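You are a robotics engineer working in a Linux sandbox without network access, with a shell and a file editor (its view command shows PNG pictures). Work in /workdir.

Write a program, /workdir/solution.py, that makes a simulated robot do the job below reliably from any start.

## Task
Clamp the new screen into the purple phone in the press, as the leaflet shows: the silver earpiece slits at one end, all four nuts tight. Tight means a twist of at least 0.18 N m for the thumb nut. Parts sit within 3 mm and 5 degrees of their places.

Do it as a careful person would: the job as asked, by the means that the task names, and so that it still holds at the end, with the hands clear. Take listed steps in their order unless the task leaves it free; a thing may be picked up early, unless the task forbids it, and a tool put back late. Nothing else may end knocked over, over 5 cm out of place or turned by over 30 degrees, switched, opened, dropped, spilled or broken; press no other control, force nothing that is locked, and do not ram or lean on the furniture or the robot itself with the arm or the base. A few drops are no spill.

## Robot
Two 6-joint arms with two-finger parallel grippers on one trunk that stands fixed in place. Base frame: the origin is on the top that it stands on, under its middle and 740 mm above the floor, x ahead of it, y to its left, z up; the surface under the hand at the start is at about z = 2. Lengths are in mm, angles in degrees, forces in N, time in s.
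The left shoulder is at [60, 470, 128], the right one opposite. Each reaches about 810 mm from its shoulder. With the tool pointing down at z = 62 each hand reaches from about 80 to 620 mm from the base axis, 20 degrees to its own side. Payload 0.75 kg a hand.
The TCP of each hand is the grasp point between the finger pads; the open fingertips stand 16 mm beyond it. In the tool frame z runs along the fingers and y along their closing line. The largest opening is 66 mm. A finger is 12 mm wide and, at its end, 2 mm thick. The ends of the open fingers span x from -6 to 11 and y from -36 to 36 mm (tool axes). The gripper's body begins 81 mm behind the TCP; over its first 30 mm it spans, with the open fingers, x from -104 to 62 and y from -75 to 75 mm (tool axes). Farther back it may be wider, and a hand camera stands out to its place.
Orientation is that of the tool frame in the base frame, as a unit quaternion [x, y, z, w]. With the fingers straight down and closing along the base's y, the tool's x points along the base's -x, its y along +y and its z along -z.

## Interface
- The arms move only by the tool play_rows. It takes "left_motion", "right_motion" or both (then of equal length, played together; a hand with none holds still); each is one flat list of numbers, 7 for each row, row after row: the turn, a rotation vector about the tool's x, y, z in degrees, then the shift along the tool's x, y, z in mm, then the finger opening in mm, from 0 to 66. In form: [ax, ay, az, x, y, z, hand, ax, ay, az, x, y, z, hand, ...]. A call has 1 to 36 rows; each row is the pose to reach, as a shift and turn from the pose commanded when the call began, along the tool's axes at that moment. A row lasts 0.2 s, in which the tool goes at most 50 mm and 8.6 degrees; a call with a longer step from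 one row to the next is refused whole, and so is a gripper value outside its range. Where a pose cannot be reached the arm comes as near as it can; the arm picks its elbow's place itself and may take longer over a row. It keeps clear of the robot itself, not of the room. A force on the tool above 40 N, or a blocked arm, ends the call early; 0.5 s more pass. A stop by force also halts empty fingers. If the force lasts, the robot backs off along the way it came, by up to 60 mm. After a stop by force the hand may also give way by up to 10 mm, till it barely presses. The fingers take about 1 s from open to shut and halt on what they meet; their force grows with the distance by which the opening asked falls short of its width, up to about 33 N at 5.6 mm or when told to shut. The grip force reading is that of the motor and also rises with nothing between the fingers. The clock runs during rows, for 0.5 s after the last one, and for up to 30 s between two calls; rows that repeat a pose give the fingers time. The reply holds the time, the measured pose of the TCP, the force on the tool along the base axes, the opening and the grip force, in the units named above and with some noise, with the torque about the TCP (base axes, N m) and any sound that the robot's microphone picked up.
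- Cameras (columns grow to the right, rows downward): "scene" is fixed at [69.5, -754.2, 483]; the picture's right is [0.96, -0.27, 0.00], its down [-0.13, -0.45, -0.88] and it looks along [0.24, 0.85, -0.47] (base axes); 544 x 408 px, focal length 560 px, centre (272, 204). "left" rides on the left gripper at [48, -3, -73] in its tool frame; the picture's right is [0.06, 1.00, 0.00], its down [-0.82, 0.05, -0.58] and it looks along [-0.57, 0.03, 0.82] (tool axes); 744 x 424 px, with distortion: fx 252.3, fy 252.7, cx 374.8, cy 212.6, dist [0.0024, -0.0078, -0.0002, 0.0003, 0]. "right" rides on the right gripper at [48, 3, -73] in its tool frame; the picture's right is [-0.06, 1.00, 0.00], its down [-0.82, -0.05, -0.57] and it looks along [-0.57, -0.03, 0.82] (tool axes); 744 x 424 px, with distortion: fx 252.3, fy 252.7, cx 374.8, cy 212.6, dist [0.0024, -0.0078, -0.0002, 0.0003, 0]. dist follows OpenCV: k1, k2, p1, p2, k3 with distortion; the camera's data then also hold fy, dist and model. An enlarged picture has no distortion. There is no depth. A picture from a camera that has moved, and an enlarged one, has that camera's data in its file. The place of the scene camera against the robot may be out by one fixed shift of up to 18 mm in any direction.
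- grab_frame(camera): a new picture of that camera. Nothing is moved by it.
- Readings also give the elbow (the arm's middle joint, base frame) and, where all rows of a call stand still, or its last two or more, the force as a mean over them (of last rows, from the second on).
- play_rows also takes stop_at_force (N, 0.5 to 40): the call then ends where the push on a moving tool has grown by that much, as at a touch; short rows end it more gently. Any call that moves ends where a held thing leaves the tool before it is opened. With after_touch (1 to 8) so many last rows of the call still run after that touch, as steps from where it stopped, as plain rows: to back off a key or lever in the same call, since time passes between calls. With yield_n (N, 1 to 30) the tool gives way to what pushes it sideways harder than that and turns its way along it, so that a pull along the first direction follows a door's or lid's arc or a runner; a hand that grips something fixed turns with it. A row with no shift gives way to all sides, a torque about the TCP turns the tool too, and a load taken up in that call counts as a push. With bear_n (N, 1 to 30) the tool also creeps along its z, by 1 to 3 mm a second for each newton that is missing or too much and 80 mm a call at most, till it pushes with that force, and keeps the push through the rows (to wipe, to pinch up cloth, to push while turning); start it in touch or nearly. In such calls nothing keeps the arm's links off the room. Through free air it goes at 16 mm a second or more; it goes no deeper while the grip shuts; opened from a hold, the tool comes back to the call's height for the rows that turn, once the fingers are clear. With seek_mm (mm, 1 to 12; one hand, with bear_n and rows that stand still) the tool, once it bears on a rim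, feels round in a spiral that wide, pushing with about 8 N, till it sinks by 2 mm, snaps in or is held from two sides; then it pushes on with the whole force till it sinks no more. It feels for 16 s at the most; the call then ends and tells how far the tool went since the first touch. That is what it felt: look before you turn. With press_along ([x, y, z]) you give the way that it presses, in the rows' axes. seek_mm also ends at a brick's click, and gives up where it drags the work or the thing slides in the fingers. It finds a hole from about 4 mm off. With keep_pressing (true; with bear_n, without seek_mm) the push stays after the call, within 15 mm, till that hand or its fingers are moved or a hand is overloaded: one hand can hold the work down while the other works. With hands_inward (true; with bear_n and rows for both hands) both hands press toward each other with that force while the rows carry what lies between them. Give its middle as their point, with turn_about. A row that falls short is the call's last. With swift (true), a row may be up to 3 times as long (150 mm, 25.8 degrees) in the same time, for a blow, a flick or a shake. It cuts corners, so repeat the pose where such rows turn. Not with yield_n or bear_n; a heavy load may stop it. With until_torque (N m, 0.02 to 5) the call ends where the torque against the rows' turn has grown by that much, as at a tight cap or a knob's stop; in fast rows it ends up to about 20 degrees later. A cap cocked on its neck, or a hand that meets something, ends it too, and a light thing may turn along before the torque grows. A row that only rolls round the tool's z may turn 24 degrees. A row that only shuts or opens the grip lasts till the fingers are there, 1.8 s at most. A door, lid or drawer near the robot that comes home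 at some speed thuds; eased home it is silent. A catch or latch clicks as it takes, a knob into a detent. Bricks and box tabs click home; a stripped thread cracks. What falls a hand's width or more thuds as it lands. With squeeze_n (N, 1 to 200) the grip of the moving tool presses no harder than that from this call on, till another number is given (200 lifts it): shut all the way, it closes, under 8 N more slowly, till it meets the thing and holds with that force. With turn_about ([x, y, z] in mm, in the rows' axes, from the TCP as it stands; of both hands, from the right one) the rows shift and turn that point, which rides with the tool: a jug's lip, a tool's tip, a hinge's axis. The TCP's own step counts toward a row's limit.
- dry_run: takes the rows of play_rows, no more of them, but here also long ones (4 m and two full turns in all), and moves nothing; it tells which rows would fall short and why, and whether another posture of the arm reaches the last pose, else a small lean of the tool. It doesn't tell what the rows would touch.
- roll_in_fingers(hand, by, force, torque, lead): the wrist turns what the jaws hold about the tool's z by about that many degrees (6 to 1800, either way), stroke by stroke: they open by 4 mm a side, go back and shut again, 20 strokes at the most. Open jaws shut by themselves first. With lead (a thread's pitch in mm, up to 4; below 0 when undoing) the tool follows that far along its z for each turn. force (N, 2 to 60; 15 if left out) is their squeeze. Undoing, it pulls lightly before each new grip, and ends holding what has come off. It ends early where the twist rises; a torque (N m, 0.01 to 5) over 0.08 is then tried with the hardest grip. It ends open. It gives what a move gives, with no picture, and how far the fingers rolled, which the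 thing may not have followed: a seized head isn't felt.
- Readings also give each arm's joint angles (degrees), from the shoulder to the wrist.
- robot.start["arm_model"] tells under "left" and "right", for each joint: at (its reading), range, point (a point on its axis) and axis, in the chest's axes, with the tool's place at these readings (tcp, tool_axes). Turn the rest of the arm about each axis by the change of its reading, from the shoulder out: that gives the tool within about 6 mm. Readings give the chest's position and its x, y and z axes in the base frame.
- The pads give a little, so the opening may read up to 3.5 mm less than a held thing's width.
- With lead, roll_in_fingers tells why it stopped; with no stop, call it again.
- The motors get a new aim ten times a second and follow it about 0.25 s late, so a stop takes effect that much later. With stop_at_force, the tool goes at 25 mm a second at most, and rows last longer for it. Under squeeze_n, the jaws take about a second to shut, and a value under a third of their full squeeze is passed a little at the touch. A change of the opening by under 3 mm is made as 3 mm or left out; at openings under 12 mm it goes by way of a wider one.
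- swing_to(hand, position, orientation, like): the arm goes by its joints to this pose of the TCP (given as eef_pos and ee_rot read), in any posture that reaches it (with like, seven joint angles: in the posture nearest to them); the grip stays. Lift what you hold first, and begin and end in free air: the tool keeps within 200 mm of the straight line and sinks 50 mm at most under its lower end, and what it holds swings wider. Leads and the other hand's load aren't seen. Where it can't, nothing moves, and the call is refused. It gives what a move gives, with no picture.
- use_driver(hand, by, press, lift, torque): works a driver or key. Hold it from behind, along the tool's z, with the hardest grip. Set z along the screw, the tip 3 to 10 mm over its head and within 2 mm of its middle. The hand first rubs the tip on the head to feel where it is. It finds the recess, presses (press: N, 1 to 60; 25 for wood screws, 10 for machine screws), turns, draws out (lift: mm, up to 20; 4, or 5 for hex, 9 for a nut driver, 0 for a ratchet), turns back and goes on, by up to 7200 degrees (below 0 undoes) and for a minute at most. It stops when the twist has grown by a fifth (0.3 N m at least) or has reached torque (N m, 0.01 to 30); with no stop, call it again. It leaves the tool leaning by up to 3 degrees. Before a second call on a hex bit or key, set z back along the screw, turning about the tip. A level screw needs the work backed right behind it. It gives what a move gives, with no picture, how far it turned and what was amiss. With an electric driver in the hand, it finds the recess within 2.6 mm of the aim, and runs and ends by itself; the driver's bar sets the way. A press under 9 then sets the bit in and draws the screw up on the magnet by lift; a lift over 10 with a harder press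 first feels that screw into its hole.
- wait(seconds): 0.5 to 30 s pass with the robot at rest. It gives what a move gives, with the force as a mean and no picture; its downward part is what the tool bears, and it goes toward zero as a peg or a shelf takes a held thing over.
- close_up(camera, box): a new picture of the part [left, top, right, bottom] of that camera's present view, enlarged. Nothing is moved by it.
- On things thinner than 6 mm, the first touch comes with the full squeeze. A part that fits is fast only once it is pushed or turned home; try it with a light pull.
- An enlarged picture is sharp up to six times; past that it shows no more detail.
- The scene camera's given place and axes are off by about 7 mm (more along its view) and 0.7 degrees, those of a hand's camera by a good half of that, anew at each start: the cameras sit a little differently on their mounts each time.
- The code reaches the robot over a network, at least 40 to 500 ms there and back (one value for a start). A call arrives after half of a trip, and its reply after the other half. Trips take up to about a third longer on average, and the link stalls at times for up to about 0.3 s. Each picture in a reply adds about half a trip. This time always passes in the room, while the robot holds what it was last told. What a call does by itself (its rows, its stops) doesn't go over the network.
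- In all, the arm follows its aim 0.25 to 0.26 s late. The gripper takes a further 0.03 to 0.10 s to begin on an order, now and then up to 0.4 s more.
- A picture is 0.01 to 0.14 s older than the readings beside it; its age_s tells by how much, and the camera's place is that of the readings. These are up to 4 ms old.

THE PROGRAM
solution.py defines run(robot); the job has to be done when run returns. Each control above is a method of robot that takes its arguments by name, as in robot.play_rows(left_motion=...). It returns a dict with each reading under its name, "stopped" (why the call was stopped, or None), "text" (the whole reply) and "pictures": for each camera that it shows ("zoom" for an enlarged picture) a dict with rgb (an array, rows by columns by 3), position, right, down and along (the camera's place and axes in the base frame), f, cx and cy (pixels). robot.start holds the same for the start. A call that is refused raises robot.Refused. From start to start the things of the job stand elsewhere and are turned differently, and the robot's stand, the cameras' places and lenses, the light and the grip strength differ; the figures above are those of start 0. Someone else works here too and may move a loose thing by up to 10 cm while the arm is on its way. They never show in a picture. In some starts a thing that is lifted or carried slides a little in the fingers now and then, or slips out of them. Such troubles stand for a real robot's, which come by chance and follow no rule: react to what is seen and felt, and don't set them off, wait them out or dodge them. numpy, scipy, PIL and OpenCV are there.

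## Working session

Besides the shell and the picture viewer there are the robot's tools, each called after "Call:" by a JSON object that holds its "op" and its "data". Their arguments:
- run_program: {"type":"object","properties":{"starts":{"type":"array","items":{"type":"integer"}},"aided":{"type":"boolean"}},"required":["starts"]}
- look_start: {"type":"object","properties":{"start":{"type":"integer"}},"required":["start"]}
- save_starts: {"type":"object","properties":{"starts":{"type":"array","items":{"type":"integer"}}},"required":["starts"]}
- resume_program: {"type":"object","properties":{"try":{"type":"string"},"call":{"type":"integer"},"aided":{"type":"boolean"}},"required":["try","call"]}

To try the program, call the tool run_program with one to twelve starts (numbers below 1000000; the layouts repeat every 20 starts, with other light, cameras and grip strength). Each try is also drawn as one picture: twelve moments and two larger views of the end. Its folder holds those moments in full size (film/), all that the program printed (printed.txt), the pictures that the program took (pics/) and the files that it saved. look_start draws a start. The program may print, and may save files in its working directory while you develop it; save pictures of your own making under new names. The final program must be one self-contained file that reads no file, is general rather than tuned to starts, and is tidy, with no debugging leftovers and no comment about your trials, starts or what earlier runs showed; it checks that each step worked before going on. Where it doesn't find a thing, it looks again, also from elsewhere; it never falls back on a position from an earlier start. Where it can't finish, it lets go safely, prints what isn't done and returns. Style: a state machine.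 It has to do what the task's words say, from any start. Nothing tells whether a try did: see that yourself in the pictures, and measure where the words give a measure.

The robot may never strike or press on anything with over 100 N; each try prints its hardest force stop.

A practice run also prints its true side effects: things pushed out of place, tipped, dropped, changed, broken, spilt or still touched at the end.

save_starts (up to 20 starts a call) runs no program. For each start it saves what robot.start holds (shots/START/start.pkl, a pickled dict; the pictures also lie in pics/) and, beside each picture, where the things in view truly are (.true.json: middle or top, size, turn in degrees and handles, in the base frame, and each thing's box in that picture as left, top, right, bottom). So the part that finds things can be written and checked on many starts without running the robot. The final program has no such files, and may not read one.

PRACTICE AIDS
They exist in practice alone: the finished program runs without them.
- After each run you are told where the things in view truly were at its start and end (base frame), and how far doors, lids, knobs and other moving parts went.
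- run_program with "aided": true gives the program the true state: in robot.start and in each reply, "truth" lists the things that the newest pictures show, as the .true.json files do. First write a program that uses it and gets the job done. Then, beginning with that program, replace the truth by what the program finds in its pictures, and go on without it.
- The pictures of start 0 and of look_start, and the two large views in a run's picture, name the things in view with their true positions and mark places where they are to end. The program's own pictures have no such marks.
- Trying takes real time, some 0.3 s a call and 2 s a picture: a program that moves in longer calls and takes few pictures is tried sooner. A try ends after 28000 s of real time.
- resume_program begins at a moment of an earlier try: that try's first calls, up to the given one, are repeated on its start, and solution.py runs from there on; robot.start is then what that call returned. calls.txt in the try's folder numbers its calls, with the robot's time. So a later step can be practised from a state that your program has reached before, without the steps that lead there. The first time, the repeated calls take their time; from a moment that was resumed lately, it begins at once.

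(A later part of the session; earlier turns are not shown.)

```bash
cd /workdir; cat src/a_geom.py src/b_shapes.py src/c_vision.py
```

```text
"""Clamps a new screen into a phone in a screen press, with two arms and their hand cameras.

Lengths are in mm and angles in degrees. A pose is a 4 x 4 matrix. The world frame is the robot's
base frame; a part's frame lies in the middle of its underside (for a corner stop, under its hole).
"""
import copy
import itertools

import cv2
import numpy as np
from scipy.optimize import linear_sum_assignment
from scipy.spatial import cKDTree
from scipy.spatial.transform import Rotation


# ---------------------------------------------------------------------------------------------
# Geometry
# ---------------------------------------------------------------------------------------------

def rx(angle):
    c, s = np.cos(np.radians(angle)), np.sin(np.radians(angle))
    return np.array([[1, 0, 0], [0, c, -s], [0, s, c]])


def ry(angle):
    c, s = np.cos(np.radians(angle)), np.sin(np.radians(angle))
    return np.array([[c, 0, s], [0, 1, 0], [-s, 0, c]])


def rz(angle):
    c, s = np.cos(np.radians(angle)), np.sin(np.radians(angle))
    return np.array([[c, -s, 0], [s, c, 0], [0, 0, 1]])


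def pose(rotation, position):
    result = np.eye(4)
    result[:3, :3], result[:3, 3] = rotation, position
    return result


def flat(x=0.0, y=0.0, z=0.0, yaw=0.0):
    return pose(rz(yaw), (x, y, z))


def inverse(frame):
    return pose(frame[:3, :3].T, -frame[:3, :3].T @ frame[:3, 3])


def apply(frame, points):
    return np.asarray(points) @ frame[:3, :3].T + frame[:3, 3]


def turn_of(vector):
    return cv2.Rodrigues(np.radians(np.asarray(vector, float)))[0]


def vector_of(rotation):
    return Rotation.from_matrix(rotation).as_rotvec(degrees=True)


def nudged(frame, step):
    """The frame turned about its own origin by step[:3] and shifted by step[3:], in outer axes."""
    return pose(turn_of(step[:3]) @ frame[:3, :3], frame[:3, 3] + step[3:])


def gap_between(frame, other):
    """The step that `nudged` needs to take `other` to `frame`."""
    return np.r_[vector_of(frame[:3, :3] @ other[:3, :3].T), frame[:3, 3] - other[:3, 3]]


def raised(frame, height):
    return flat(z=height) @ frame


def withdrawn(hand, distance):
    """A hand's pose moved upward, but square to the line along which its fingers close."""
    return flat(*(distance * unit(UP - hand[2, 1] * hand[:3, 1]))) @ hand


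def yaw_of(frame):
    return np.degrees(np.arctan2(frame[1, 0] - frame[0, 1], frame[0, 0] + frame[1, 1]))


def tilt_of(frame):
    return np.degrees(np.arccos(np.clip(frame[2, 2], -1, 1)))


def levelled(frame):
    return flat(*frame[:3, 3], yaw_of(frame))


def wrapped(angle, period=360.0):
    return (angle + period / 2) % period - period / 2


def unit(vectors):
    return vectors / (np.linalg.norm(vectors, axis=-1, keepdims=True) + 1e-12)


def hand_down(position, yaw, lean=0.0):
    """Tool pose with the fingers down and the camera looking toward yaw; lean tips the fingers that way."""
    return pose(rz(yaw) @ ry(180 - lean), position)


# ---------------------------------------------------------------------------------------------
# Shapes: the edges that a camera can see of a thing, and the solids that hide what lies behind
# ---------------------------------------------------------------------------------------------

UP = np.array([0.0, 0.0, 1.0])


def rounded(length, width, radius, centre=(0, 0), steps=4):
    """Outline of a rectangle with round corners, counter-clockwise."""
    corners = []
    for k, (sx, sy) in enumerate(((1, 1), (-1, 1), (-1, -1), (1, -1))):
        for angle in np.radians(90 * k + np.linspace(0, 90, steps + 1 if radius else 1)):
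            corners.append((sx * (length / 2 - radius) + radius * np.cos(angle),
                            sy * (width / 2 - radius) + radius * np.sin(angle)))
    return np.array(corners) + centre


def polygon(radius, sides, centre=(0, 0)):
    """Outline of a regular polygon with a flat side facing x."""
    angles = (np.arange(sides) + 0.5) * 2 * np.pi / sides
    return radius * np.c_[np.cos(angles), np.sin(angles)] + centre


class Shape:
    """Edge points, each with the normals of its two faces, and convex solids.

    tint, if given, tests the colours just inside and just outside the edges of the top face.
    """

    def __init__(self, middle=(0, 0, 0), tint=None):
        self.middle, self.tint = np.array(middle, float), tint
        self.points, self.tangents, self.faces = np.zeros((0, 3)), np.zeros((0, 3)), np.zeros((0, 2, 3))
        self.line, self.rim_only, self.group = np.zeros(0, bool), np.zeros(0, bool), np.zeros(0, 'U8')
        self.solids = []

    def edge(self, start, end, faces, spacing, group='', line=False, rim_only=False):
        start, end = np.array(start, float), np.array(end, float)
        count = max(1, int(np.linalg.norm(end - start) / spacing))
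        shares = (np.arange(count) + 0.5) / count
        self.points = np.r_[self.points, start + shares[:, None] * (end - start)]
        self.tangents = np.r_[self.tangents, [unit(end - start)] * count]
        self.faces = np.r_[self.faces, [faces] * count]
        self.line = np.r_[self.line, [line] * count]
        self.rim_only = np.r_[self.rim_only, [rim_only] * count]
        self.group = np.r_[self.group, [group] * count]
        return self

    def ring(self, outline, height, spacing, kind='top', group=''):
        """Edges round an outline: a prism's 'top' or 'foot', a 'mark' on it or 'under' it, or a drawn 'line'."""
        for a, b in zip(outline, np.roll(outline, -1, 0)):
            if np.linalg.norm(b - a) > 0.01:
                side = unit(np.array([b[1] - a[1], a[0] - b[0], 0]))
                faces = {'top': (UP, side), 'foot': (-UP, side), 'under': (-UP, -UP)}.get(kind, (UP, UP))
                self.edge((*a, height), (*b, height), faces, spacing, group or kind, line=kind == 'line')
        return self

    def walls(self, outline, bottom, top, spacing, group='wall'):
        """The upright edges of a prism, which count where they are its outline in the picture."""
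        sides = np.roll(outline, -1, 0) - outline
        normals = unit(np.c_[sides[:, 1], -sides[:, 0], 0 * sides[:, 0]])
        for corner, faces in zip(outline, zip(np.roll(normals, 1, 0), normals)):
            self.edge((*corner, bottom), (*corner, top), faces, spacing, group, rim_only=True)
        return self

    def solid(self, outline, bottom, top):
        sides = np.roll(outline, -1, 0) - outline
        normals = unit(np.c_[sides[:, 1], -sides[:, 0], 0 * sides[:, 0]])
        offsets = (normals[:, :2] * outline).sum(1)
        self.solids.append((np.r_[normals, [UP, -UP]], np.r_[offsets, top, -bottom] - 0.05))
        return self

    def prism(self, outline, bottom, top, spacing):
        return self.ring(outline, top, spacing).ring(outline, bottom, spacing, 'foot').solid(outline, bottom, top)

    @property
    def radius(self):
        return np.linalg.norm(self.points - self.middle, axis=1).max()

    def visible_from(self, eye):
        facing = np.einsum('nfk,nk->nf', self.faces, unit(eye - self.points))
        seen = np.where(self.rim_only, facing[:, 0] * facing[:, 1] < 0, facing.max(1) > 0.08)
        seen[seen] = ~hidden(self.points[seen], eye, self.solids)
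        return seen

    def solids_at(self, frame, margin=0.0):
        turned = [(normals @ frame[:3, :3].T, offsets) for normals, offsets in self.solids]
        return [(normals, offsets + normals @ frame[:3, 3] + margin) for normals, offsets in turned]


# ---------------------------------------------------------------------------------------------
# Pictures, and fitting shapes to them
# ---------------------------------------------------------------------------------------------

class Shot:
    """One picture, white-balanced and free of distortion, with the camera's pose in the world."""

    def __init__(self, picture, gain, camera):
        self.f, self.centre = picture['f'], np.array([picture['cx'], picture['cy']])
        rgb = picture['rgb']
        if picture.get('dist') is not None:
            lens = np.array([[self.f, 0, picture['cx']], [0, picture['fy'], picture['cy']], [0, 0, 1]])
            ideal = lens.copy()
            ideal[1, 1] = self.f
            rgb = cv2.undistort(rgb, lens, np.array(picture['dist'], float), None, ideal)
        self.image = cv2.GaussianBlur(rgb.astype(np.float32) * np.float32(gain), (0, 0), 0.7)
        self.size = np.array(rgb.shape[1::-1])
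        self.camera = camera
        self.masked = np.zeros(rgb.shape[:2], np.uint8)
        self.solids = []

    @property
    def eye(self):
        return self.camera[:3, 3]

    def pixels(self, points):
        local = apply(inverse(self.camera), points)
        return self.f * local[..., :2] / np.maximum(local[..., 2:], 1.0) + self.centre

    def on_level(self, pixels, height):
        rays = np.c_[(np.atleast_2d(pixels) - self.centre) / self.f, np.ones(len(np.atleast_2d(pixels)))]
        rays = rays @ self.camera[:3, :3].T
        return self.eye + rays * ((height - self.eye[2]) / np.minimum(rays[:, 2], -1e-3))[:, None]

    def mask(self, corners):
        cv2.fillPoly(self.masked, [np.round(np.clip(corners, -2e4, 2e4)).astype(np.int32)], 1)

    def shows(self, points, margin=4):
        """Which of the points lie in the picture, behind neither a finger nor a known solid."""
        pixels = self.pixels(points)
        shown = ((pixels >= margin) & (pixels < self.size - margin - 1)).all(1)
        column, row = np.round(np.clip(pixels, 0, self.size - 1)).astype(int).T
        return shown & (self.masked[row, column] == 0) & ~hidden(points, self.eye, self.solids)

    def colours(self, pixels):
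        pixels = np.clip(pixels, -1e3, 1e4).astype(np.float32)
        grid = pixels.reshape(len(pixels), -1, 2)
        found = cv2.remap(self.image, grid[..., 0], grid[..., 1], cv2.INTER_LINEAR, borderMode=cv2.BORDER_REPLICATE)
        return found.reshape(*pixels.shape[:-1], 3)

    def from_above(self, middle, half, grain):
        """The level of `middle` seen from straight above, half cells of grain mm to each side of it.

        Returns the picture and which of its cells are known; columns follow x and rows follow y.
        """
        cells = (np.arange(2 * half + 1) - half) * grain
        x, y = np.meshgrid(middle[0] + cells, middle[1] + cells)
        points = np.dstack([x, y, np.full_like(x, middle[2])])
        pixels = self.pixels(points).astype(np.float32).clip(-1e3, 1e4)
        span = grain * self.f / max(apply(inverse(self.camera), middle)[2], 50.0)
        source = cv2.GaussianBlur(self.image, (0, 0), 0.4 * span) if span > 1.5 else self.image
        view = cv2.remap(source, pixels[..., 0], pixels[..., 1], cv2.INTER_LINEAR, borderMode=cv2.BORDER_REPLICATE)
        unknown = cv2.remap(self.masked, pixels[..., 0], pixels[..., 1], cv2.INTER_NEAREST, borderValue=1)
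        return view, (unknown == 0) & (apply(inverse(self.camera), points)[..., 2] > 1)


EDGE_CONTRAST = 12.0


def hidden(points, eye, solids):
    """Which points lie behind one of the convex solids, each given as (normals, offsets)."""
    result = np.zeros(len(points), bool)
    sight = eye - points
    start = points + 0.3 * unit(sight)
    for normals, offsets in solids:
        room, rate = offsets - start @ normals.T, sight @ normals.T
        reach = room / np.where(np.abs(rate) < 1e-9, 1e-9, rate)
        enter = np.where(rate < 0, reach, 0).max(1).clip(0)
        leave = np.where(rate >= 0, reach, 1).min(1).clip(None, 1)
        result |= enter < leave
    return result


class Trace:
    """The edge points of a shape that a shot should show when the shape has a given pose."""

    def __init__(self, shot, shape, frame):
        eye = apply(inverse(frame), shot.eye)
        keep = shape.visible_from(eye)
        keep[keep] = shot.shows(apply(frame, shape.points[keep]))
        self.shot, self.points, self.line = shot, shape.points[keep], shape.line[keep]
        self.group, self.tint = shape.group[keep], shape.tint
        self.pixels = shot.pixels(apply(frame, self.points))
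        along = unit(shot.pixels(apply(frame, self.points + 0.05 * shape.tangents[keep])) - self.pixels)
        self.normals = np.c_[along[:, 1], -along[:, 0]]

    def search(self, reach):
        """Looks across each edge point for the nearest clear edge or bright line."""
        count = len(self.points)
        self.offset, self.found = np.zeros(count), np.zeros(count, bool)
        if not count:
            return self
        steps = np.arange(-reach - 3, reach + 4)
        along = np.c_[-self.normals[:, 1], self.normals[:, 0]]
        across = self.pixels[:, None] + self.normals[:, None] * steps[:, None]
        profile = sum(self.shot.colours(across + side * along[:, None]) for side in (-1.5, 0, 1.5)) / 3
        grey = profile.mean(2)
        response = np.where(self.line[:, None], 2 * grey[:, 2:-2] - grey[:, :-4] - grey[:, 4:],
                            np.linalg.norm(profile[:, 1:-3] - profile[:, 3:-1], axis=2)).clip(0)
        if self.tint:
            response *= self.tint(profile[:, 4:], profile[:, :-4]) | (self.group != 'top')[:, None]
        before, here, after = response[:, :-2], response[:, 1:-1], response[:, 2:]
        steps = steps[3:-3]
        merit = here / (here + 2 * EDGE_CONTRAST) * np.exp(-0.5 * (steps / (0.9 * reach)) ** 2)
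        best = np.argmax(merit * ((here >= before) & (here >= after)), 1)
        a, b, c = (values[np.arange(count), best] for values in (before, here, after))
        self.offset = steps[best] + np.clip(0.5 * (a - c) / np.minimum(a - 2 * b + c, -1e-6), -1, 1)
        self.found = (b > 0.5 * EDGE_CONTRAST) & (b >= a) & (b >= c)
        return self

    def equations(self, frame):
        """Misfit in pixels of each found edge, and its change with a step of the frame."""
        shot, normals = self.shot, self.normals[self.found]
        arms = self.points[self.found] @ frame[:3, :3].T
        local = apply(inverse(shot.camera), arms + frame[:3, 3])
        depth = np.maximum(local[:, 2:], 1.0)
        ideal = local[:, :2] / depth
        misfit = ((shot.f * ideal + shot.centre - self.pixels[self.found]) * normals).sum(1) - self.offset[self.found]
        slope = np.c_[normals, -(normals * ideal).sum(1)] * shot.f / depth @ shot.camera[:3, :3].T
        return misfit, np.c_[np.radians(np.cross(arms, slope)), slope]


class Fit:
    """A shape's pose refined on the edges in some shots; spread tells how far off the guess may be."""

    def __init__(self, shots, shape, guess, spread, start=None, reaches=(8, 4, 2)):
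        self.frame = guess if start is None else start
        prior = np.diag(1 / np.asarray(spread, float) ** 2)
        for reach in reaches:
            traces = [Trace(shot, shape, self.frame).search(reach) for shot in shots]
            for sweep in range(4):
                misfit, slopes = (np.concatenate(part) for part in zip(*(t.equations(self.frame) for t in traces)))
                weight = 1 / (1 + (misfit / max(reach / (1.5 + sweep), 0.5)) ** 2) ** 2
                self.information = slopes.T @ (weight[:, None] * slopes)
                pull = slopes.T @ (weight * misfit) + prior @ gap_between(self.frame, guess)
                self.frame = nudged(self.frame, -np.linalg.solve(self.information + prior, pull))
        traces = [Trace(shot, shape, self.frame).search(2) for shot in shots]
        self.good = np.concatenate([t.found & (np.abs(t.offset) < 1.0) for t in traces])
        self.group = np.concatenate([t.group for t in traces])
        self.count = int(self.good.sum())
        self.quality = self.count / max(len(self.good), 12)
        self.merit = self.count * self.quality
        self.spread = np.sqrt(np.diag(np.linalg.inv(self.information + prior)))

    def share(self, group):
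        chosen = self.group == group
        return self.good[chosen].sum() / max(chosen.sum(), 1)


def match(shot, shape, guesses, radius, grain):
    """Slides each guessed pose level, by up to radius in steps of grain, to where its edges show best.

    Returns (score, pose) for each guess, the best first.
    """
    middle = apply(guesses[0], shape.middle)
    span = int(np.ceil(radius / grain))
    half = int(1.3 * shape.radius / grain) + span + 4
    view, known = shot.from_above(middle, half, grain)
    known = cv2.erode(known.astype(np.uint8), np.ones((3, 3), np.uint8))
    du, dv = (cv2.Sobel(view, cv2.CV_32F, *order) / 4 for order in ((1, 0), (0, 1)))
    uu, vv, uv = (du * du).sum(2), (dv * dv).sum(2), (du * dv).sum(2)
    slopes = np.dstack([uu - vv, 2 * uv]) * (known / (uu + vv + EDGE_CONTRAST ** 2))[..., None]
    slopes, known = (np.lib.stride_tricks.sliding_window_view(a, (2 * span + 1,) * 2, (0, 1)) for a in (slopes, known))

    def on_level(points):
        sight = points - shot.eye
        return (shot.eye + sight * ((middle[2] - shot.eye[2]) / sight[:, 2:]))[:, :2]

    results = []
    for guess in guesses:
        keep = shape.visible_from(apply(inverse(guess), shot.eye)) & ~shape.line
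        keep[keep] = ~hidden(apply(guess, shape.points[keep]), shot.eye, shot.solids)
        spots = on_level(apply(guess, shape.points[keep]))
        along = unit(on_level(apply(guess, shape.points[keep] + 0.05 * shape.tangents[keep])) - spots)
        column, row = (np.round((spots - middle[:2]) / grain).astype(int) + half - span).clip(0, 2 * (half - span)).T
        doubled = np.c_[along[:, 1] ** 2 - along[:, 0] ** 2, -2 * along[:, 0] * along[:, 1]].astype(np.float32)
        votes = np.einsum('nk,nkij->nij', doubled, slopes[row, column]).clip(0)
        scores = (votes ** 2).sum(0) / (0.7 * known[row, column].sum(0) + 0.3 * len(row) + 1)
        best = np.unravel_index(np.argmax(scores), scores.shape)
        stretch = (apply(guess, shape.middle)[2] - shot.eye[2]) / (middle[2] - shot.eye[2])
        results.append((scores[best], flat(*((np.array(best[::-1]) - span) * grain * stretch)) @ guess))
    return sorted(results, key=lambda result: -result[0])
```

```bash
cd /workdir; cat src/d_arm.py
```

```text
# ---------------------------------------------------------------------------------------------
# The arms. A hand's frame has the tool's axes and lies on the roll axis, level with the fingertips.
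# ---------------------------------------------------------------------------------------------

UPPER_ARM, FOREARM, WRIST = np.array([59.5, 0.0, 300.0]), 300.0, 199.75
TIP_BEYOND, TIP_ASIDE, WIDEST = 17.2, 4.2, 66.0
JOINT_LOW, JOINT_HIGH = np.array([-120, -90, 20, -80, 12, -172]), np.array([120, 66, 172, 80, 122, 172])
JOINT_LEVER = np.radians([450, 450, 400, 217, 217, 60])
JOINT_FRICTION = np.array([0.25, 0.66, 0.42, 0.12, 0.22, 0.28])
JOINT_SAG = np.array([0, 0.17, 0.16, 1.0, 1.0, 0])
SIDEWAYS = np.array([1, 0, 0, 1, 0, 1])

# What the readings miss: joint offsets, bending under weight, the hand's turn and shift, the base's tilt.
ERROR_SPREAD = np.r_[1.2, 1.2, 1.2, 2.5, 2.5, 2.5, 0.1, 0.1, 0.3, 0.3, 0.4, 0.4, 0.4, 1.2, 1.2, 1.2, 0.3, 0.3]


class Setback(Exception):
    """A step did not work out, and has to be begun anew."""


def tool_at(q):
    """The TCP's pose, from the shoulder, at the joint angles q."""
    upper = rz(q[0]) @ ry(q[1])
    fore = upper @ ry(q[2])
    axes = fore @ rz(q[3]) @ ry(q[4]) @ rz(q[5])
    return pose(axes, upper @ UPPER_ARM + FOREARM * fore[:, 2] + WRIST * axes[:, 2])


def joints_at(tool):
    """The elbow-up joint angles for a TCP pose; out of reach, the elbow comes out straight."""
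    wrist, upper = tool[:3, 3] - WRIST * tool[:3, 2], np.linalg.norm(UPPER_ARM)
    bend = np.arccos(np.clip((wrist @ wrist - upper ** 2 - FOREARM ** 2) / (2 * upper * FOREARM), -1, 1))
    crank = np.arctan2(UPPER_ARM[0], UPPER_ARM[2])
    rise = np.arctan2(np.hypot(*wrist[:2]), wrist[2]) - np.arctan2(np.sin(bend), upper / FOREARM + np.cos(bend))
    q = np.degrees([np.arctan2(wrist[1], wrist[0]), rise - crank, bend + crank])
    rest = (rz(q[0]) @ ry(q[1] + q[2])).T @ tool[:3, :3]
    pitch = np.arccos(np.clip(rest[2, 2], -1, 1))
    return np.r_[q, np.degrees([np.arctan2(rest[1, 2], rest[0, 2]), pitch, np.arctan2(rest[2, 1], -rest[2, 0])])]


def weight_torques(q):
    """The torque in N m that the arm's weight puts on each joint."""
    (s1, sf, s3, s4), (c1, cf, c3, c4) = (f(np.radians([q[1], q[1] + q[2], q[3], q[4]])) for f in (np.sin, np.cos))
    elbow = 3.44 * sf + 0.7 * (cf * c3 * s4 + sf * c4)
    return np.array([0, 0.94 * c1 + 5.85 * s1 + elbow, elbow, -0.7 * sf * s3 * s4, 0.7 * (sf * c3 * c4 + cf * s4), 0])


def finger_edges(gap):
    """The fingers' edges that the hand's own camera sees, in the hand's frame."""
    shape, faces = Shape(), (-UP, -UP)
    for side in (1, -1):
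        def spot(x, y, z=0.0):
            return np.array([TIP_ASIDE + x, side * (gap / 2 + y), z])
        shape.edge(spot(4.2, -0.065), spot(-4.2, -0.065), faces, 0.8)
        shape.edge(spot(-5.5, 0, -1.5), spot(-17.33, 3.31, -34), faces, 2.0)
        shape.edge(spot(5.23, 2.28, -1.5), spot(9.35, 12.95, -24), faces, 1.5)
    return shape


class Arm:
    """One arm with its gripper and camera, moved by what is known of its errors and its joints' friction."""

    def __init__(self, robot, name):
        self.robot, self.name = robot, name
        self.side = side = 1 if name == 'left' else -1
        self.shoulder = np.array([60.0, 470.0 * side, 128.0])
        axes = [[0.0593 * side, -0.8174, -0.5729], [0.9982, 0.0491 * side, 0.0332 * side], [0, -0.5739, 0.8189]]
        self.lens = pose(Rotation.from_matrix(axes).as_matrix(), (48, -3 * side, -73 - TIP_BEYOND))
        picture = robot.start['pictures'][name]
        self.focal, self.centre = picture['f'], np.array([picture['cx'], picture['cy']])
        self.half_size = np.array(picture['rgb'].shape[1::-1]) / 2
        self.gain = np.full(3, 170.0 / np.percentile(picture['rgb'], 75))
        self.errors = np.zeros(len(ERROR_SPREAD))
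        self.bias, self.trim = np.zeros(6), np.zeros(6)
        self.read(robot.start)
        self.opening, self.aim, self.slack = WIDEST, None, np.zeros(3)

    # The model

    def fixings(self, errors):
        base = pose(turn_of((*errors[16:18], 0)), self.shoulder)
        return base, pose(turn_of(errors[10:13]), errors[13:16] + TIP_BEYOND * UP)

    def hand_at(self, q, errors=None):
        errors = self.errors if errors is None else errors
        base, tips = self.fixings(errors)
        return base @ tool_at(q + errors[:6] + np.r_[0, errors[6:10], 0] * weight_torques(q)) @ tips

    def joints_for(self, hand):
        base, tips = self.fixings(self.errors)
        q = joints_at(inverse(base) @ hand @ inverse(tips)) - self.errors[:6]
        return q - np.r_[0, self.errors[6:10], 0] * weight_torques(q)

    def reaches(self, hand):
        """Whether the pose lies within the joints' ranges, with the wrist well off the shoulder's upright axis."""
        q = self.joints_for(hand)
        wrist = ry(q[1]) @ (UPPER_ARM + FOREARM * ry(q[2])[:, 2])
        return ((q > JOINT_LOW) & (q < JOINT_HIGH)).all() and q[2] + self.errors[2] > 15 and wrist[0] > 100

    @property
    def hand(self):
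        return self.hand_at(self.q)

    def read(self, reply):
        angles = np.delete(reply[self.name + '_joint angles'], 2) * np.where(SIDEWAYS, -self.side, 1)
        self.q = joints_at(pose(tool_at(angles)[:3, :3], reply[self.name + '_eef_pos'] - self.shoulder))
        self.width, self.twist = reply[self.name + '_grip_width'], reply[self.name + '_wrist_torque'][2]
        return reply

    # Moves

    def resting_aim(self, q):
        """The command under which no joint is urged away from q."""
        return q + self.bias - JOINT_SAG * weight_torques(q)

    def take_aim(self):
        """Commands the present pose anew, so that the pose which rows start from is known."""
        aim = self.resting_aim(self.q)
        tool = flat(*self.shoulder) @ tool_at(aim)
        turn = Rotation.from_matrix(tool[:3, :3]).as_quat()
        self.read(self.robot.swing_to(hand=self.name, position=tool[:3, 3].tolist(), orientation=turn.tolist()))
        self.aim = aim

    def play(self, aims, **options):
        """Commands the joint angles one after the other, a row each."""
        if self.aim is None:
            self.take_aim()
        steps = [self.aim]
        for aim in aims:
            leap = np.abs(gap_between(tool_at(aim), tool_at(steps[-1])))
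            parts = int(max(np.linalg.norm(leap[:3]) / 8, np.linalg.norm(leap[3:]) / 46)) + 1
            steps += list(np.linspace(steps[-1], aim, parts + 1)[1:])
        for first in range(1, len(steps), 36):
            shifts = [inverse(tool_at(self.aim)) @ tool_at(aim) for aim in steps[first:first + 36]]
            rows = np.concatenate([np.r_[vector_of(shift[:3, :3]), shift[:3, 3], self.opening] for shift in shifts])
            reply = self.read(self.robot.play_rows(**{self.name + '_motion': rows.tolist()}, **options))
            self.aim = steps[first + len(shifts) - 1]
            if reply['stopped']:
                self.aim = None
                raise Setback(f'the {self.name} arm was stopped: {reply["stopped"]}')
            if 'out of reach' in reply['text']:
                self.take_aim()

    def follow(self, path, free=True):
        """Leads the joints along a path against their friction; in free air it learns from the miss."""
        moving = np.abs(np.array(path) - self.q).max(0) * JOINT_LEVER > 0.2
        path = np.where(moving, path, self.q)
        ways = np.sign(np.diff(path, axis=0, prepend=[self.q]))
        aims = [self.resting_aim(q) + way * JOINT_FRICTION for q, way in zip(path, ways)]
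        self.play(aims + aims[-1:] + [self.resting_aim(path[-1])])
        if free:
            self.bias = np.clip(self.bias + 0.15 * np.clip(path[-1] - self.q, -0.4, 0.4) * moving, -1, 1)

    def straight(self, start, end, pace):
        """The joint path of a straight move between two hand poses, pace mm a row."""
        gap = gap_between(end, start)
        rows = int(max(np.linalg.norm(gap[:3]) / 6, np.linalg.norm(gap[3:]) / pace)) + 1
        return [self.joints_for(nudged(start, gap * share)) for share in np.arange(1, rows + 1) / rows]

    def move(self, hand, pace=15.0, free=True):
        if not self.reaches(hand):
            raise Setback(f'the {self.name} arm cannot reach a pose')
        self.follow(self.straight(self.hand, hand, pace), free)

    def hover(self, hand, within, tries=6):
        """Comes down to a pose, each joint always from the same side, until it is met within so many mm.

        The joints stay loaded, so that `sink` can go on from here without any lost motion.
        """
        if not self.reaches(hand):
            raise Setback(f'the {self.name} arm cannot reach a pose')
        q, top = self.joints_for(hand), self.joints_for(raised(hand, 6))
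        ways = np.sign(q - top + 0.03 * SIDEWAYS)[[5, 1, 2, 3, 4, 5]]
        path = [top - 0.3 * ways * SIDEWAYS] * 2 + [top, (top + q) / 2, q]
        for attempt in range(tries):
            back = np.sign(path[0] - self.q)
            self.play([self.resting_aim(step) + self.trim + way * JOINT_FRICTION
                       for step, way in zip(path, [back, back, ways, ways, ways])])
            self.trim = np.clip(self.trim + max(0.8 / (attempt + 1), 0.35) * np.clip(q - self.q, -0.6, 0.6), -1, 1)
            miss = gap_between(hand, self.hand)
            if np.linalg.norm(miss * (0.5, 0.5, 1, 1, 1, 0.25)) < within * (1 + 0.1 * attempt):
                break
        outward, spot = rz(q[0])[:, 0], tool_at(q)[:3, 3]
        amends = 0.6 * (miss[3:] @ outward * outward + miss[5] * UP)
        easing = np.radians(ways[0] * JOINT_FRICTION[0]) * np.cross(UP, spot)
        self.slack = tool_at(self.aim)[:3, 3] - spot + amends - easing

    def sink(self, hand, pace=3.0):
        """Goes on from a hover to a pose under it, by a pure shift. Returns how far the hand stays over it."""
        start, end = tool_at(self.aim), tool_at(self.joints_for(hand))[:3, 3] + self.slack
        rows = int(np.linalg.norm(end - start[:3, 3]) / pace) + 1
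        self.play([joints_at(pose(start[:3, :3], spot)) for spot in np.linspace(start[:3, 3], end, rows + 1)[1:]])
        return self.hand[2, 3] - hand[2, 3]

    def lower(self, hand, within):
        """Sinks to a pose, and on by what is missing until it is less than `within` over it. Returns that height."""
        extra = -0.4
        while True:
            over = self.sink(raised(hand, -extra)) - extra
            if over < within or extra > 2.5:
                return over
            extra += np.clip(over, 0.8, 1.5)

    def rub(self, hand, shift):
        """Sinks from a hover until something near the pose holds the hand up, and slides on it by a shift."""
        for depth in np.arange(2, 10, 1.5):
            if self.sink(raised(hand, -depth)) > 2.5:
                break
        aim, goal = raised(hand, -depth), self.hand[:2, 3] + shift
        for _ in range(6):
            if np.linalg.norm(goal - self.hand[:2, 3]) > 0.8:
                aim = flat(*(goal - self.hand[:2, 3])) @ aim
                self.sink(aim)

    def wiggle(self, radial, tangential):
        """Circles the command level round its place, so that a part which bears on an edge slides off it."""
        start = tool_at(self.aim)
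        angles = np.radians(np.arange(180, 541, 45))
        circle = np.c_[radial * np.cos(angles), tangential * np.sin(angles), 0 * angles] @ rz(self.q[0]).T
        self.play([joints_at(flat(*step) @ start) for step in (*circle, np.zeros(3))])

    def roll(self, by, pace=22.0, dip=0.0, **options):
        """Dips the hand and turns the wrist alone, pace degrees a row. Returns why it was stopped, or None."""
        if self.aim is None:
            self.take_aim()
        turns = np.linspace(0, by, min(int(abs(by) / pace) + 2, 36))
        rows = [value for turn in turns for value in (0, 0, turn, 0, 0, dip, self.opening)]
        reply = self.read(self.robot.play_rows(**{self.name + '_motion': rows}, **options))
        followed = not reply['stopped'] and 'out of reach' not in reply['text']
        self.aim = joints_at(tool_at(self.aim) @ flat(z=dip, yaw=by)) if followed else None
        return reply['stopped']

    def set_fingers(self, opening, **options):
        """Opens or shuts the fingers, with the arm at ease where it is."""
        self.opening = min(opening, WIDEST)
        if self.aim is None:
            self.read(self.robot.play_rows(**{self.name + '_motion': [0] * 6 + [self.opening]}, **options))
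        else:
            self.play([self.resting_aim(self.q)], **options)

    # Pictures

    def shoot(self, points=None, gap=None):
        """A picture from the hand's camera, enlarged round some points if given; gap is that of the fingers."""
        if points is None:
            picture = self.robot.grab_frame(camera=self.name)['pictures'][self.name]
        else:
            local = apply(inverse(self.hand @ self.lens), points)
            pixels = self.focal * local[:, :2] / np.maximum(local[:, 2:], 20) + self.centre
            low, high = (np.clip(end, 0, 2 * self.half_size) for end in (pixels.min(0), pixels.max(0)))
            half = np.clip(max((high - low) / 2 / self.half_size), 1 / 5, 0.99) * self.half_size
            middle = np.clip((low + high) / 2, half, 2 * self.half_size - half)
            box = np.r_[middle - half, middle + half].clip(0).tolist()
            picture = self.robot.close_up(camera=self.name, box=box)['pictures']['zoom']
        shot = Shot(picture, self.gain, self.hand @ self.lens)
        if gap != 0:
            self.mask_fingers(shot, self.width if gap is None else gap)
        return shot

    def mask_fingers(self, shot, gap):
        outline = np.array([(6, -0.8, 1), (-6, -0.8, 1), (-20.6, 3.2, -40), (13.3, 21.4, -40), (13.3, 50, -40), (6, 2.4, 1)])
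        for side in (1, -1):
            corners = apply(self.hand, (outline + (TIP_ASIDE, gap / 2, 0)) * (1, side, 1))
            near, far, inner, knee, wide, outer = shot.pixels(corners)
            down, out = 12 * (inner - far), 12 * (wide - knee)
            shot.mask([near, far, far + down, knee + out + down, knee + out, knee, outer])

    def find_fingers(self):
        """Finds where the camera truly sits against the fingertips. Returns whether they were seen well."""
        shape = finger_edges(self.width)
        shot = self.shoot(apply(self.hand, [(0, y, z) for y in (-45, 45) for z in (-20, 20)]), gap=0)
        shot.camera = pose(rx(180), (0, 0, 0)) @ self.lens
        guesses = [pose(rx(180), shot.camera[:3, 2] * depth) for depth in np.arange(-24, 25, 1.5)]
        fits = [Fit([shot], shape, guess, (0.4, 0.4, 0.4, 9, 9, 9), reaches=(10, 6, 4, 2))
                for _, guess in match(shot, shape, guesses, 14, 0.5)[:4]]
        best = max(fits, key=lambda fit: fit.count)
        if best.quality > 0.6:
            self.lens = flat(*-(rx(180) @ best.frame[:3, 3])) @ self.lens
        return best.quality > 0.6


def calibrate(arms, sightings, press):
    """Solves for the arms' errors and the press's pose, so that all sightings of the press agree.

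    A sighting is (arm, joint angles, the press's pose in the camera's frame, weights of its six misfits).
    """
    count = len(ERROR_SPREAD)

    def unpack(values):
        errors = {arm.name: values[3 + k * count:3 + (k + 1) * count] for k, arm in enumerate(arms)}
        return flat(*values[:2], press[2, 3], values[2]), errors

    def misfits(values):
        guess, errors = unpack(values)
        return np.concatenate([weights @ gap_between(arm.hand_at(q, errors[arm.name]) @ arm.lens @ seen, guess)
                               for arm, q, seen, weights in sightings])

    values = np.concatenate([[*press[:2, 3], yaw_of(press)]] + [arm.errors for arm in arms])
    prior = np.r_[np.zeros(3), np.tile(ERROR_SPREAD, len(arms)) ** -2]
    for sweep in range(4):
        misfit = misfits(values)
        slopes = np.array([misfits(values + 1e-4 * step) - misfit for step in np.eye(len(values))]).T / 1e-4
        size = np.linalg.norm(misfit.reshape(-1, 6), axis=1)
        trust = np.repeat(1 / (1 + (size / 4) ** 2 * (sweep > 1)), 6)
        normal = slopes.T @ (trust[:, None] * slopes) + np.diag(prior)
        values = values - np.linalg.solve(normal, slopes.T @ (trust * misfit) + prior * values)
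    press, errors = unpack(values)
    for arm in arms:
        arm.errors = errors[arm.name]
    return press
```

```bash
cd /workdir; cat src/e_parts.py
```

```text
# ---------------------------------------------------------------------------------------------
# The press and the parts. The press's frame lies in the middle of its top face, y along its length.
# ---------------------------------------------------------------------------------------------

PRESS_TOP, BOLT_TOP, THREAD_START, NUT_SEAT, PITCH = 18.0, 49.65, 46.6, 41.5, 1.0
CORNERS = ((1, 1), (-1, 1), (-1, -1), (1, -1))
BOLTS = [(46.0 * x, 32.0 * y) for x, y in CORNERS]
PEGS = [(37.8 * x, 70.8 * y) for x, y in CORNERS]
SLIT_AT = 53.9


def press_shape():
    shape = Shape().prism(rounded(129.5, 199.5, 5.3, steps=3), -15.5, -0.7, 6)
    shape.ring(rounded(59.67, 125.46, 6.3, steps=3), 0, 4, 'line')
    for bolt, peg in zip(BOLTS, PEGS):
        shape.ring(polygon(2.08, 10, bolt), BOLT_TOP, 2, 'mark', 'bolt').solid(polygon(2.9, 8, bolt), 0, 48)
        shape.walls(polygon(3.02, 24, bolt), 35, 47.3, 3, 'bolt').ring(rounded(3.73, 3.73, 0, peg), 8.7, 1.5, 'mark', 'peg')
    return shape


def bolt_shape():
    """A bolt's end: its flat tip, the shank's outline and the far side of the round shoulder between them."""
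    shape = Shape((0, 0, BOLT_TOP)).ring(polygon(2.08, 20), BOLT_TOP, 1, 'mark').walls(polygon(3.02, 24), 42.5, 47.3, 0.7)
    shoulder = polygon(2.75, 24)
    for a, b in zip(shoulder, np.roll(shoulder, -1, 0)):
        shape.edge((*a, 48.6), (*b, 48.6), [unit(np.r_[-(a + b), -1])] * 2, 1)
    return shape


def stop_shape():
    outline = np.array([(7.0, 7), (-20, 7), (-20, -7), (-7, -7), (-7, -20), (7, -20)])
    shape = Shape((-6.5, -6.5, 11)).ring(outline, 11, 1.5).ring(outline, 0, 3, 'foot')
    shape.ring(rounded(6.63, 6.63, 0), 11, 1.5, 'mark')
    return shape.solid(rounded(27, 14, 0, (-6.5, 0)), 0, 11).solid(rounded(14, 27, 0, (0, -6.5)), 0, 11)


def purple_edge(inside, outside):
    return inside @ (0.5, -1, 0.5) > np.maximum(outside @ (0.5, -1, 0.5), 0) + 3


def slab_shape(length, width, height, radius, colour):
    outline = rounded(length, width, radius)
    shape = Shape((0, 0, height), lambda inside, outside: colour(inside)).ring(outline, height, 3)
    return shape.ring(outline, 0, 20, 'under').solid(outline, 0, height - 0.1)


def phone_shape():
    outline = rounded(126.65, 60.35, 7.8)
    shape = Shape((0, 0, 6.6), purple_edge).ring(outline, 6.6, 3).ring(outline, 0, 20, 'under').solid(outline, 0, 4.8)
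    shape.ring(rounded(65.46, 43.3, 2, (-6.95, 0), 1), 5.27, 3, 'mark')
    shape.ring(rounded(10.7, 25.5, 0.5, (53.1, 0), 1), 5, 3, 'mark')
    return shape.ring(rounded(4.3, 17.8, 1.9, (53.7, 0), 2), 5, 2, 'mark', 'slit')


def screen_shape():
    return slab_shape(122, 56.26, 2.95, 5.8, dark).ring(rounded(4.2, 18.4, 2, (SLIT_AT, 0), 2), 2.95, 2, 'mark', 'slit')


def plate_shape():
    outline, knob = rounded(120, 116, 0), polygon(16, 24)
    shape = Shape((0, 0, 10)).ring(outline, 10, 5).ring(outline, 0, 5, 'foot')
    for x, y in BOLTS:
        shape.ring(polygon(4.2, 12, (y, x)), 10, 3, 'mark')
    return shape.ring(knob, 33.5, 4).ring(knob, 19, 4, 'foot').solid(knob, 19, 33.5)


def ring_shape(radius, sides, bottom, top, hole):
    outline = polygon(radius, sides)
    shape = Shape((0, 0, top)).prism(outline, bottom, top, 1.3).walls(outline, bottom + 1, top - 1, 2)
    return shape.ring(polygon(hole, 20), top, 2, 'mark').ring(polygon(hole, 20), 0, 2, 'under')


def nut_shape():
    boss = polygon(7, 24)
    return ring_shape(13, 12, 4, 14, 3.35).ring(boss, 0, 2, 'foot').walls(boss, 0, 4, 2).solid(boss, 0, 4)


def yellow(view):
    red, green, blue = cv2.split(view)
    return (blue < 0.5 * red) & (green > 0.55 * red) & (red > 60)


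def red(view):
    return (view[..., 0] > 1.8 * view[..., 1]) & (view[..., 0] > 50)


def blue(view):
    return (view[..., 2] > 1.6 * view[..., 0]) & (view[..., 2] > 60)


def dark(view):
    return view.max(2) < 100


def pierced(view):
    """Small dark spots in something white."""
    filled = cv2.morphologyEx(view[..., 2], cv2.MORPH_CLOSE, np.ones((7, 7), np.uint8))
    return (filled > 135) & (view[..., 2] < 0.62 * filled)


class Kind:
    """One kind of part: how it looks, how it is held and where it goes.

    sign: (test of the colour, height, least and most area) of the patch by which it is spotted.
    period: the turn after which it fits its place again.
    holds: (x, y, yaw) of the grips; tips: how far over its underside the fingertips go.
    places: its poses in the press; entry: how far over its place it meets what guides it.
    floor: how far over its place the fingertips have to stay; from there it drops in.
    falls: the rotations, other than upright, in which it may come to rest.
    """

    def __init__(self, name, shape, sign, period, holds, width, tips, places, entry,
                 squeeze=20, lean=20, floor=0, falls=()):
        self.name, self.shape, self.sign, self.period, self.falls = name, shape, sign, period, falls
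        self.width, self.tips, self.places, self.entry, self.squeeze = width, tips, places, entry, squeeze
        self.height, self.floor = shape.points[:, 2].max(), floor
        self.grips = [(hand_down((x, y, tips + 0.12 * max(abs(tilt) - 4, 0)), yaw, tilt) @ flat(x=-3),
                       0.2 * abs(tilt) + 4 * (abs(x) > 10))
                      for x, y, yaw in holds for tilt in (0, 4, -4, 10, -10, 20, -20, 30, -30) if abs(tilt) <= lean]

    def turned(self, frame, yaw):
        """The frame turned about the upright line through the middle of the shape."""
        middle = apply(frame, self.shape.middle)
        return flat(*middle, yaw) @ flat(*-middle) @ frame

    def resting(self, rotation, spot):
        """The pose in which the part, turned by a rotation, has its middle over a spot and rests on its level."""
        lowest = min((self.shape.points @ rotation[2]).min(), 0)
        return pose(rotation, spot - (*(rotation @ self.shape.middle)[:2], lowest))

    def squashed(self, width):
        """The same kind, as it looks when the fingers squash it to a width."""
        kind, shape = copy.copy(self), copy.copy(self.shape)
        kind.shape, shape.points = shape, shape.points * (1, width / self.width, 1)
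        return kind

    def box(self, frame, margin):
        """The corners of a box round the part."""
        low, high = self.shape.points.min(0), self.shape.points.max(0)
        return apply(frame, list(itertools.product(*zip(low - (margin, margin, 0), high + (margin, margin, 0)))))

    def spans(self, frame, points, margin=0):
        """Which points lie over or under the part in a pose."""
        outline, spots = (apply(inverse(levelled(frame)), them)[..., :2] for them in (apply(frame, self.shape.points), points))
        return ((spots > outline.min(0) - margin) & (spots < outline.max(0) + margin)).all(-1)

    def misplacement(self, frame, goal):
        """How far a pose is off a goal: sideways, in height, in tilt and in turn."""
        gap = inverse(goal) @ frame
        turn = abs(wrapped(yaw_of(gap), self.period)) * (self.period > 90)
        return np.array([np.linalg.norm(gap[:2, 3]), gap[2, 3], tilt_of(gap), turn])


ACROSS = [(x, 0, yaw) for x in (0, 25, -25) for yaw in (0, 180)]
ALL_ROUND = [(0, 0, yaw) for yaw in range(0, 360, 30)]
STOP = Kind('corner stop', stop_shape(), (yellow, 11, 200, 2200), 360,
            [(0, -6.5, 0), (0, -6.5, 180), (-6.5, 0, 90), (-6.5, 0, 270)], 27, 3.0,
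            [flat(*peg, 0, 90 * k) for k, peg in enumerate(PEGS)], 9.0, lean=30)
BASE_PAD = Kind('base pad', slab_shape(124.7, 58.85, 4.3, 6.8, red), (red, 10, 4500, 12000), 180,
                ACROSS, 59, 1.2, [flat(yaw=-90)], 11.0, squeeze=14, lean=10)
PHONE = Kind('phone', phone_shape(), (dark, 8, 1700, 4200), 360,
             ACROSS, 60, 1.8, [flat(z=5, yaw=-90)], 6.0, squeeze=30, lean=10)
SCREEN = Kind('screen', screen_shape(), (dark, 10, 3500, 11000), 360,
              ACROSS, 56.5, 0.6, [flat(z=10.5, yaw=-90)], 2.5, squeeze=14, lean=4, floor=2.5)
TOP_PAD = Kind('top pad', slab_shape(120.3, 56, 6.9, 6.8, blue), (blue, 10, 4500, 12000), 180,
               ACROSS, 56, 2.0, [flat(z=13.5, yaw=-90)], 4.5, squeeze=14)
PLATE = Kind('pressure plate', plate_shape(), (dark, 32, 550, 1900), 180,
             ALL_ROUND, 32, 20.0, [flat(z=20.3, yaw=-90)], BOLT_TOP - 20.3, squeeze=30)
SPACER = Kind('spacer', ring_shape(9, 20, 0, 10, 3.64), (pierced, 12, 8, 110), 30,
              ALL_ROUND, 18, 2.0, [flat(*bolt, 31.5) for bolt in BOLTS], BOLT_TOP - 31.5, floor=4.5, falls=(rx(90),))
NUT = Kind('thumb nut', nut_shape(), STOP.sign, 30,
           ALL_ROUND, 25, 2.5, [flat(*bolt, THREAD_START) for bolt in BOLTS], BOLT_TOP - THREAD_START,
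           squeeze=30, falls=[rx(tilt) for tilt in range(30, 181, 30)])
SLABS = (BASE_PAD, PHONE, SCREEN, TOP_PAD)
LEAFLET_ORDER = (STOP, *SLABS, PLATE, SPACER, NUT)
PRESS, BOLT = press_shape(), bolt_shape()
RIM = Shape((0, 0, 8)).ring(rounded(123.9, 58.36, 6.8), 8, 3, 'line')
SLIT = Shape((SLIT_AT, 0, 8.45)).ring(rounded(4.2, 18.4, 2, (SLIT_AT, 0), 2), 8.45, 1.5, 'mark')


class Part:
    """A part that has been found. Once it is in the press, its frame is kept in the press's frame."""

    def __init__(self, kind, frame):
        self.kind, self.frame, self.place = kind, frame, None
        self.tries, self.inspected = 0, False

    @property
    def stance(self):
        """The pose that grips refer to: level, unless the part clearly leans on something."""
        return self.frame if np.radians(tilt_of(self.frame)) * self.kind.shape.radius > 3 else levelled(self.frame)

    @property
    def fallen(self):
        return tilt_of(self.frame) > (13 if self.kind in SLABS else 25 if self.kind.falls else 180)

    def frame_in(self, press):
        return self.frame if self.place is None else press @ self.frame

    def covers(self, spot, press, margin):
        return self.kind.spans(self.frame_in(press), spot, margin)


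def slit_shows(shot, shape, frame):
    """1 if the bright earpiece slit shows where a pose has it, -1 if it does not, 0 if that end is hidden."""
    level = shape.points[shape.group == 'slit'][0, 2]
    spots = apply(frame, [(SLIT_AT + 1.5 * x, y, level) for x in range(-5, 6) for y in (-5, 0, 5)])
    grey = shot.colours(shot.pixels(spots)).reshape(11, 9).mean(1)
    if (grey[3:-3] - np.maximum(grey[:-6], grey[6:])).max() > 60:
        return 1
    return -int(shot.shows(spots[9:-9]).all())


def locate(shot, kind, guess, radius, turn, spread=(4, 4, 6, 4, 4, 4)):
    """Finds a part within radius and turn of a guess. Returns the best fit, which may be a poor one."""
    shape, small = kind.shape, kind.shape.radius < 30
    step = 6 if small else 3
    reach = min(turn, kind.period / 2 if tilt_of(guess) < 25 else 180)
    guesses = [kind.turned(guess, yaw) for yaw in step * np.arange(-(reach // step), reach // step + 1)]
    matches = match(shot, shape, guesses, radius, 0.6 if small else 1.2)
    starts = [frame for _, frame in matches[:3]] + [guess]
    best = max((Fit([shot], shape, start, spread) for start in starts), key=lambda fit: fit.merit)
    if 'slit' in shape.group:
        other = kind.turned(best.frame, 180)
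        if slit_shows(shot, shape, other) > slit_shows(shot, shape, best.frame):
            return Fit([shot], shape, other, spread)
    return best


def locate_leaning(shots, kind, guess):
    """The best fit of a slab in shots from several sides; it may lean far out of the guessed pose."""
    leans = [rx(roll) for roll in (0, 35, -35, 55, -55, 75, -75)] + [ry(35), ry(-35)]
    starts = [guess @ pose(lean, (0, 0, 0)) for lean in leans]
    fits = [Fit(shots, kind.shape, start, (30, 30, 10, 20, 20, 20), reaches=(24, 16, 12, 8, 4, 2)) for start in starts]
    return max(fits + [Fit(shots, kind.shape, guess, (4, 4, 6, 8, 8, 8))], key=lambda fit: fit.merit)


def locate_press(shot, guess):
    """The best fit of the press near a guess whose height is well known."""
    starts = (guess, match(shot, PRESS, [guess], 10, 1.0)[0][1])
    fits = [Fit([shot], PRESS, guess, (0.3, 0.3, 0.6, 3, 3, 0.4), start, reaches)
            for start in starts for reaches in ((3, 2, 2), (8, 4, 2))]
    return max(fits, key=lambda fit: fit.count - 5 * (fit.frame[2, 3] - guess[2, 3]) ** 2)


def search_press(shot, guess, radius, turn, rise, accept):
    """The first accepted fit of the press within radius, turn and rise of a guess, or None."""
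    guesses = [guess @ flat(z=z, yaw=yaw) for z in range(-rise, rise + 1, 12) for yaw in range(-turn, turn + 1, 4)]
    fits = (Fit([shot], PRESS, start, (4, 4, 4, 20, 20, 20), reaches=(10, 6, 4, 2))
            for _, start in match(shot, PRESS, guesses, radius, 3)[:10])
    return next(filter(accept, fits), None)


def screen_seat(shot, phone):
    """Whether the screen lies within the phone's rim, and else the shift that should bring it there."""
    rim = Fit([shot], RIM, phone, (0.3, 0.3, 1, 2, 2, 0.5), reaches=(10, 6, 4, 2))
    slit = Fit([shot], SLIT, match(shot, SLIT, [rim.frame], 10, 0.4)[0][1], (0.01, 0.01, 0.01, 3, 3, 0.01))
    offset = (inverse(rim.frame) @ slit.frame)[:2, 3] + (0.5, 0)
    seated = rim.quality > 0.8 and slit.quality > 0.7 and (np.abs(offset) < (1.2, 0.9)).all()
    return seated, -phone[:2, :2] @ (offset + 1.5 * np.sign(offset))
```

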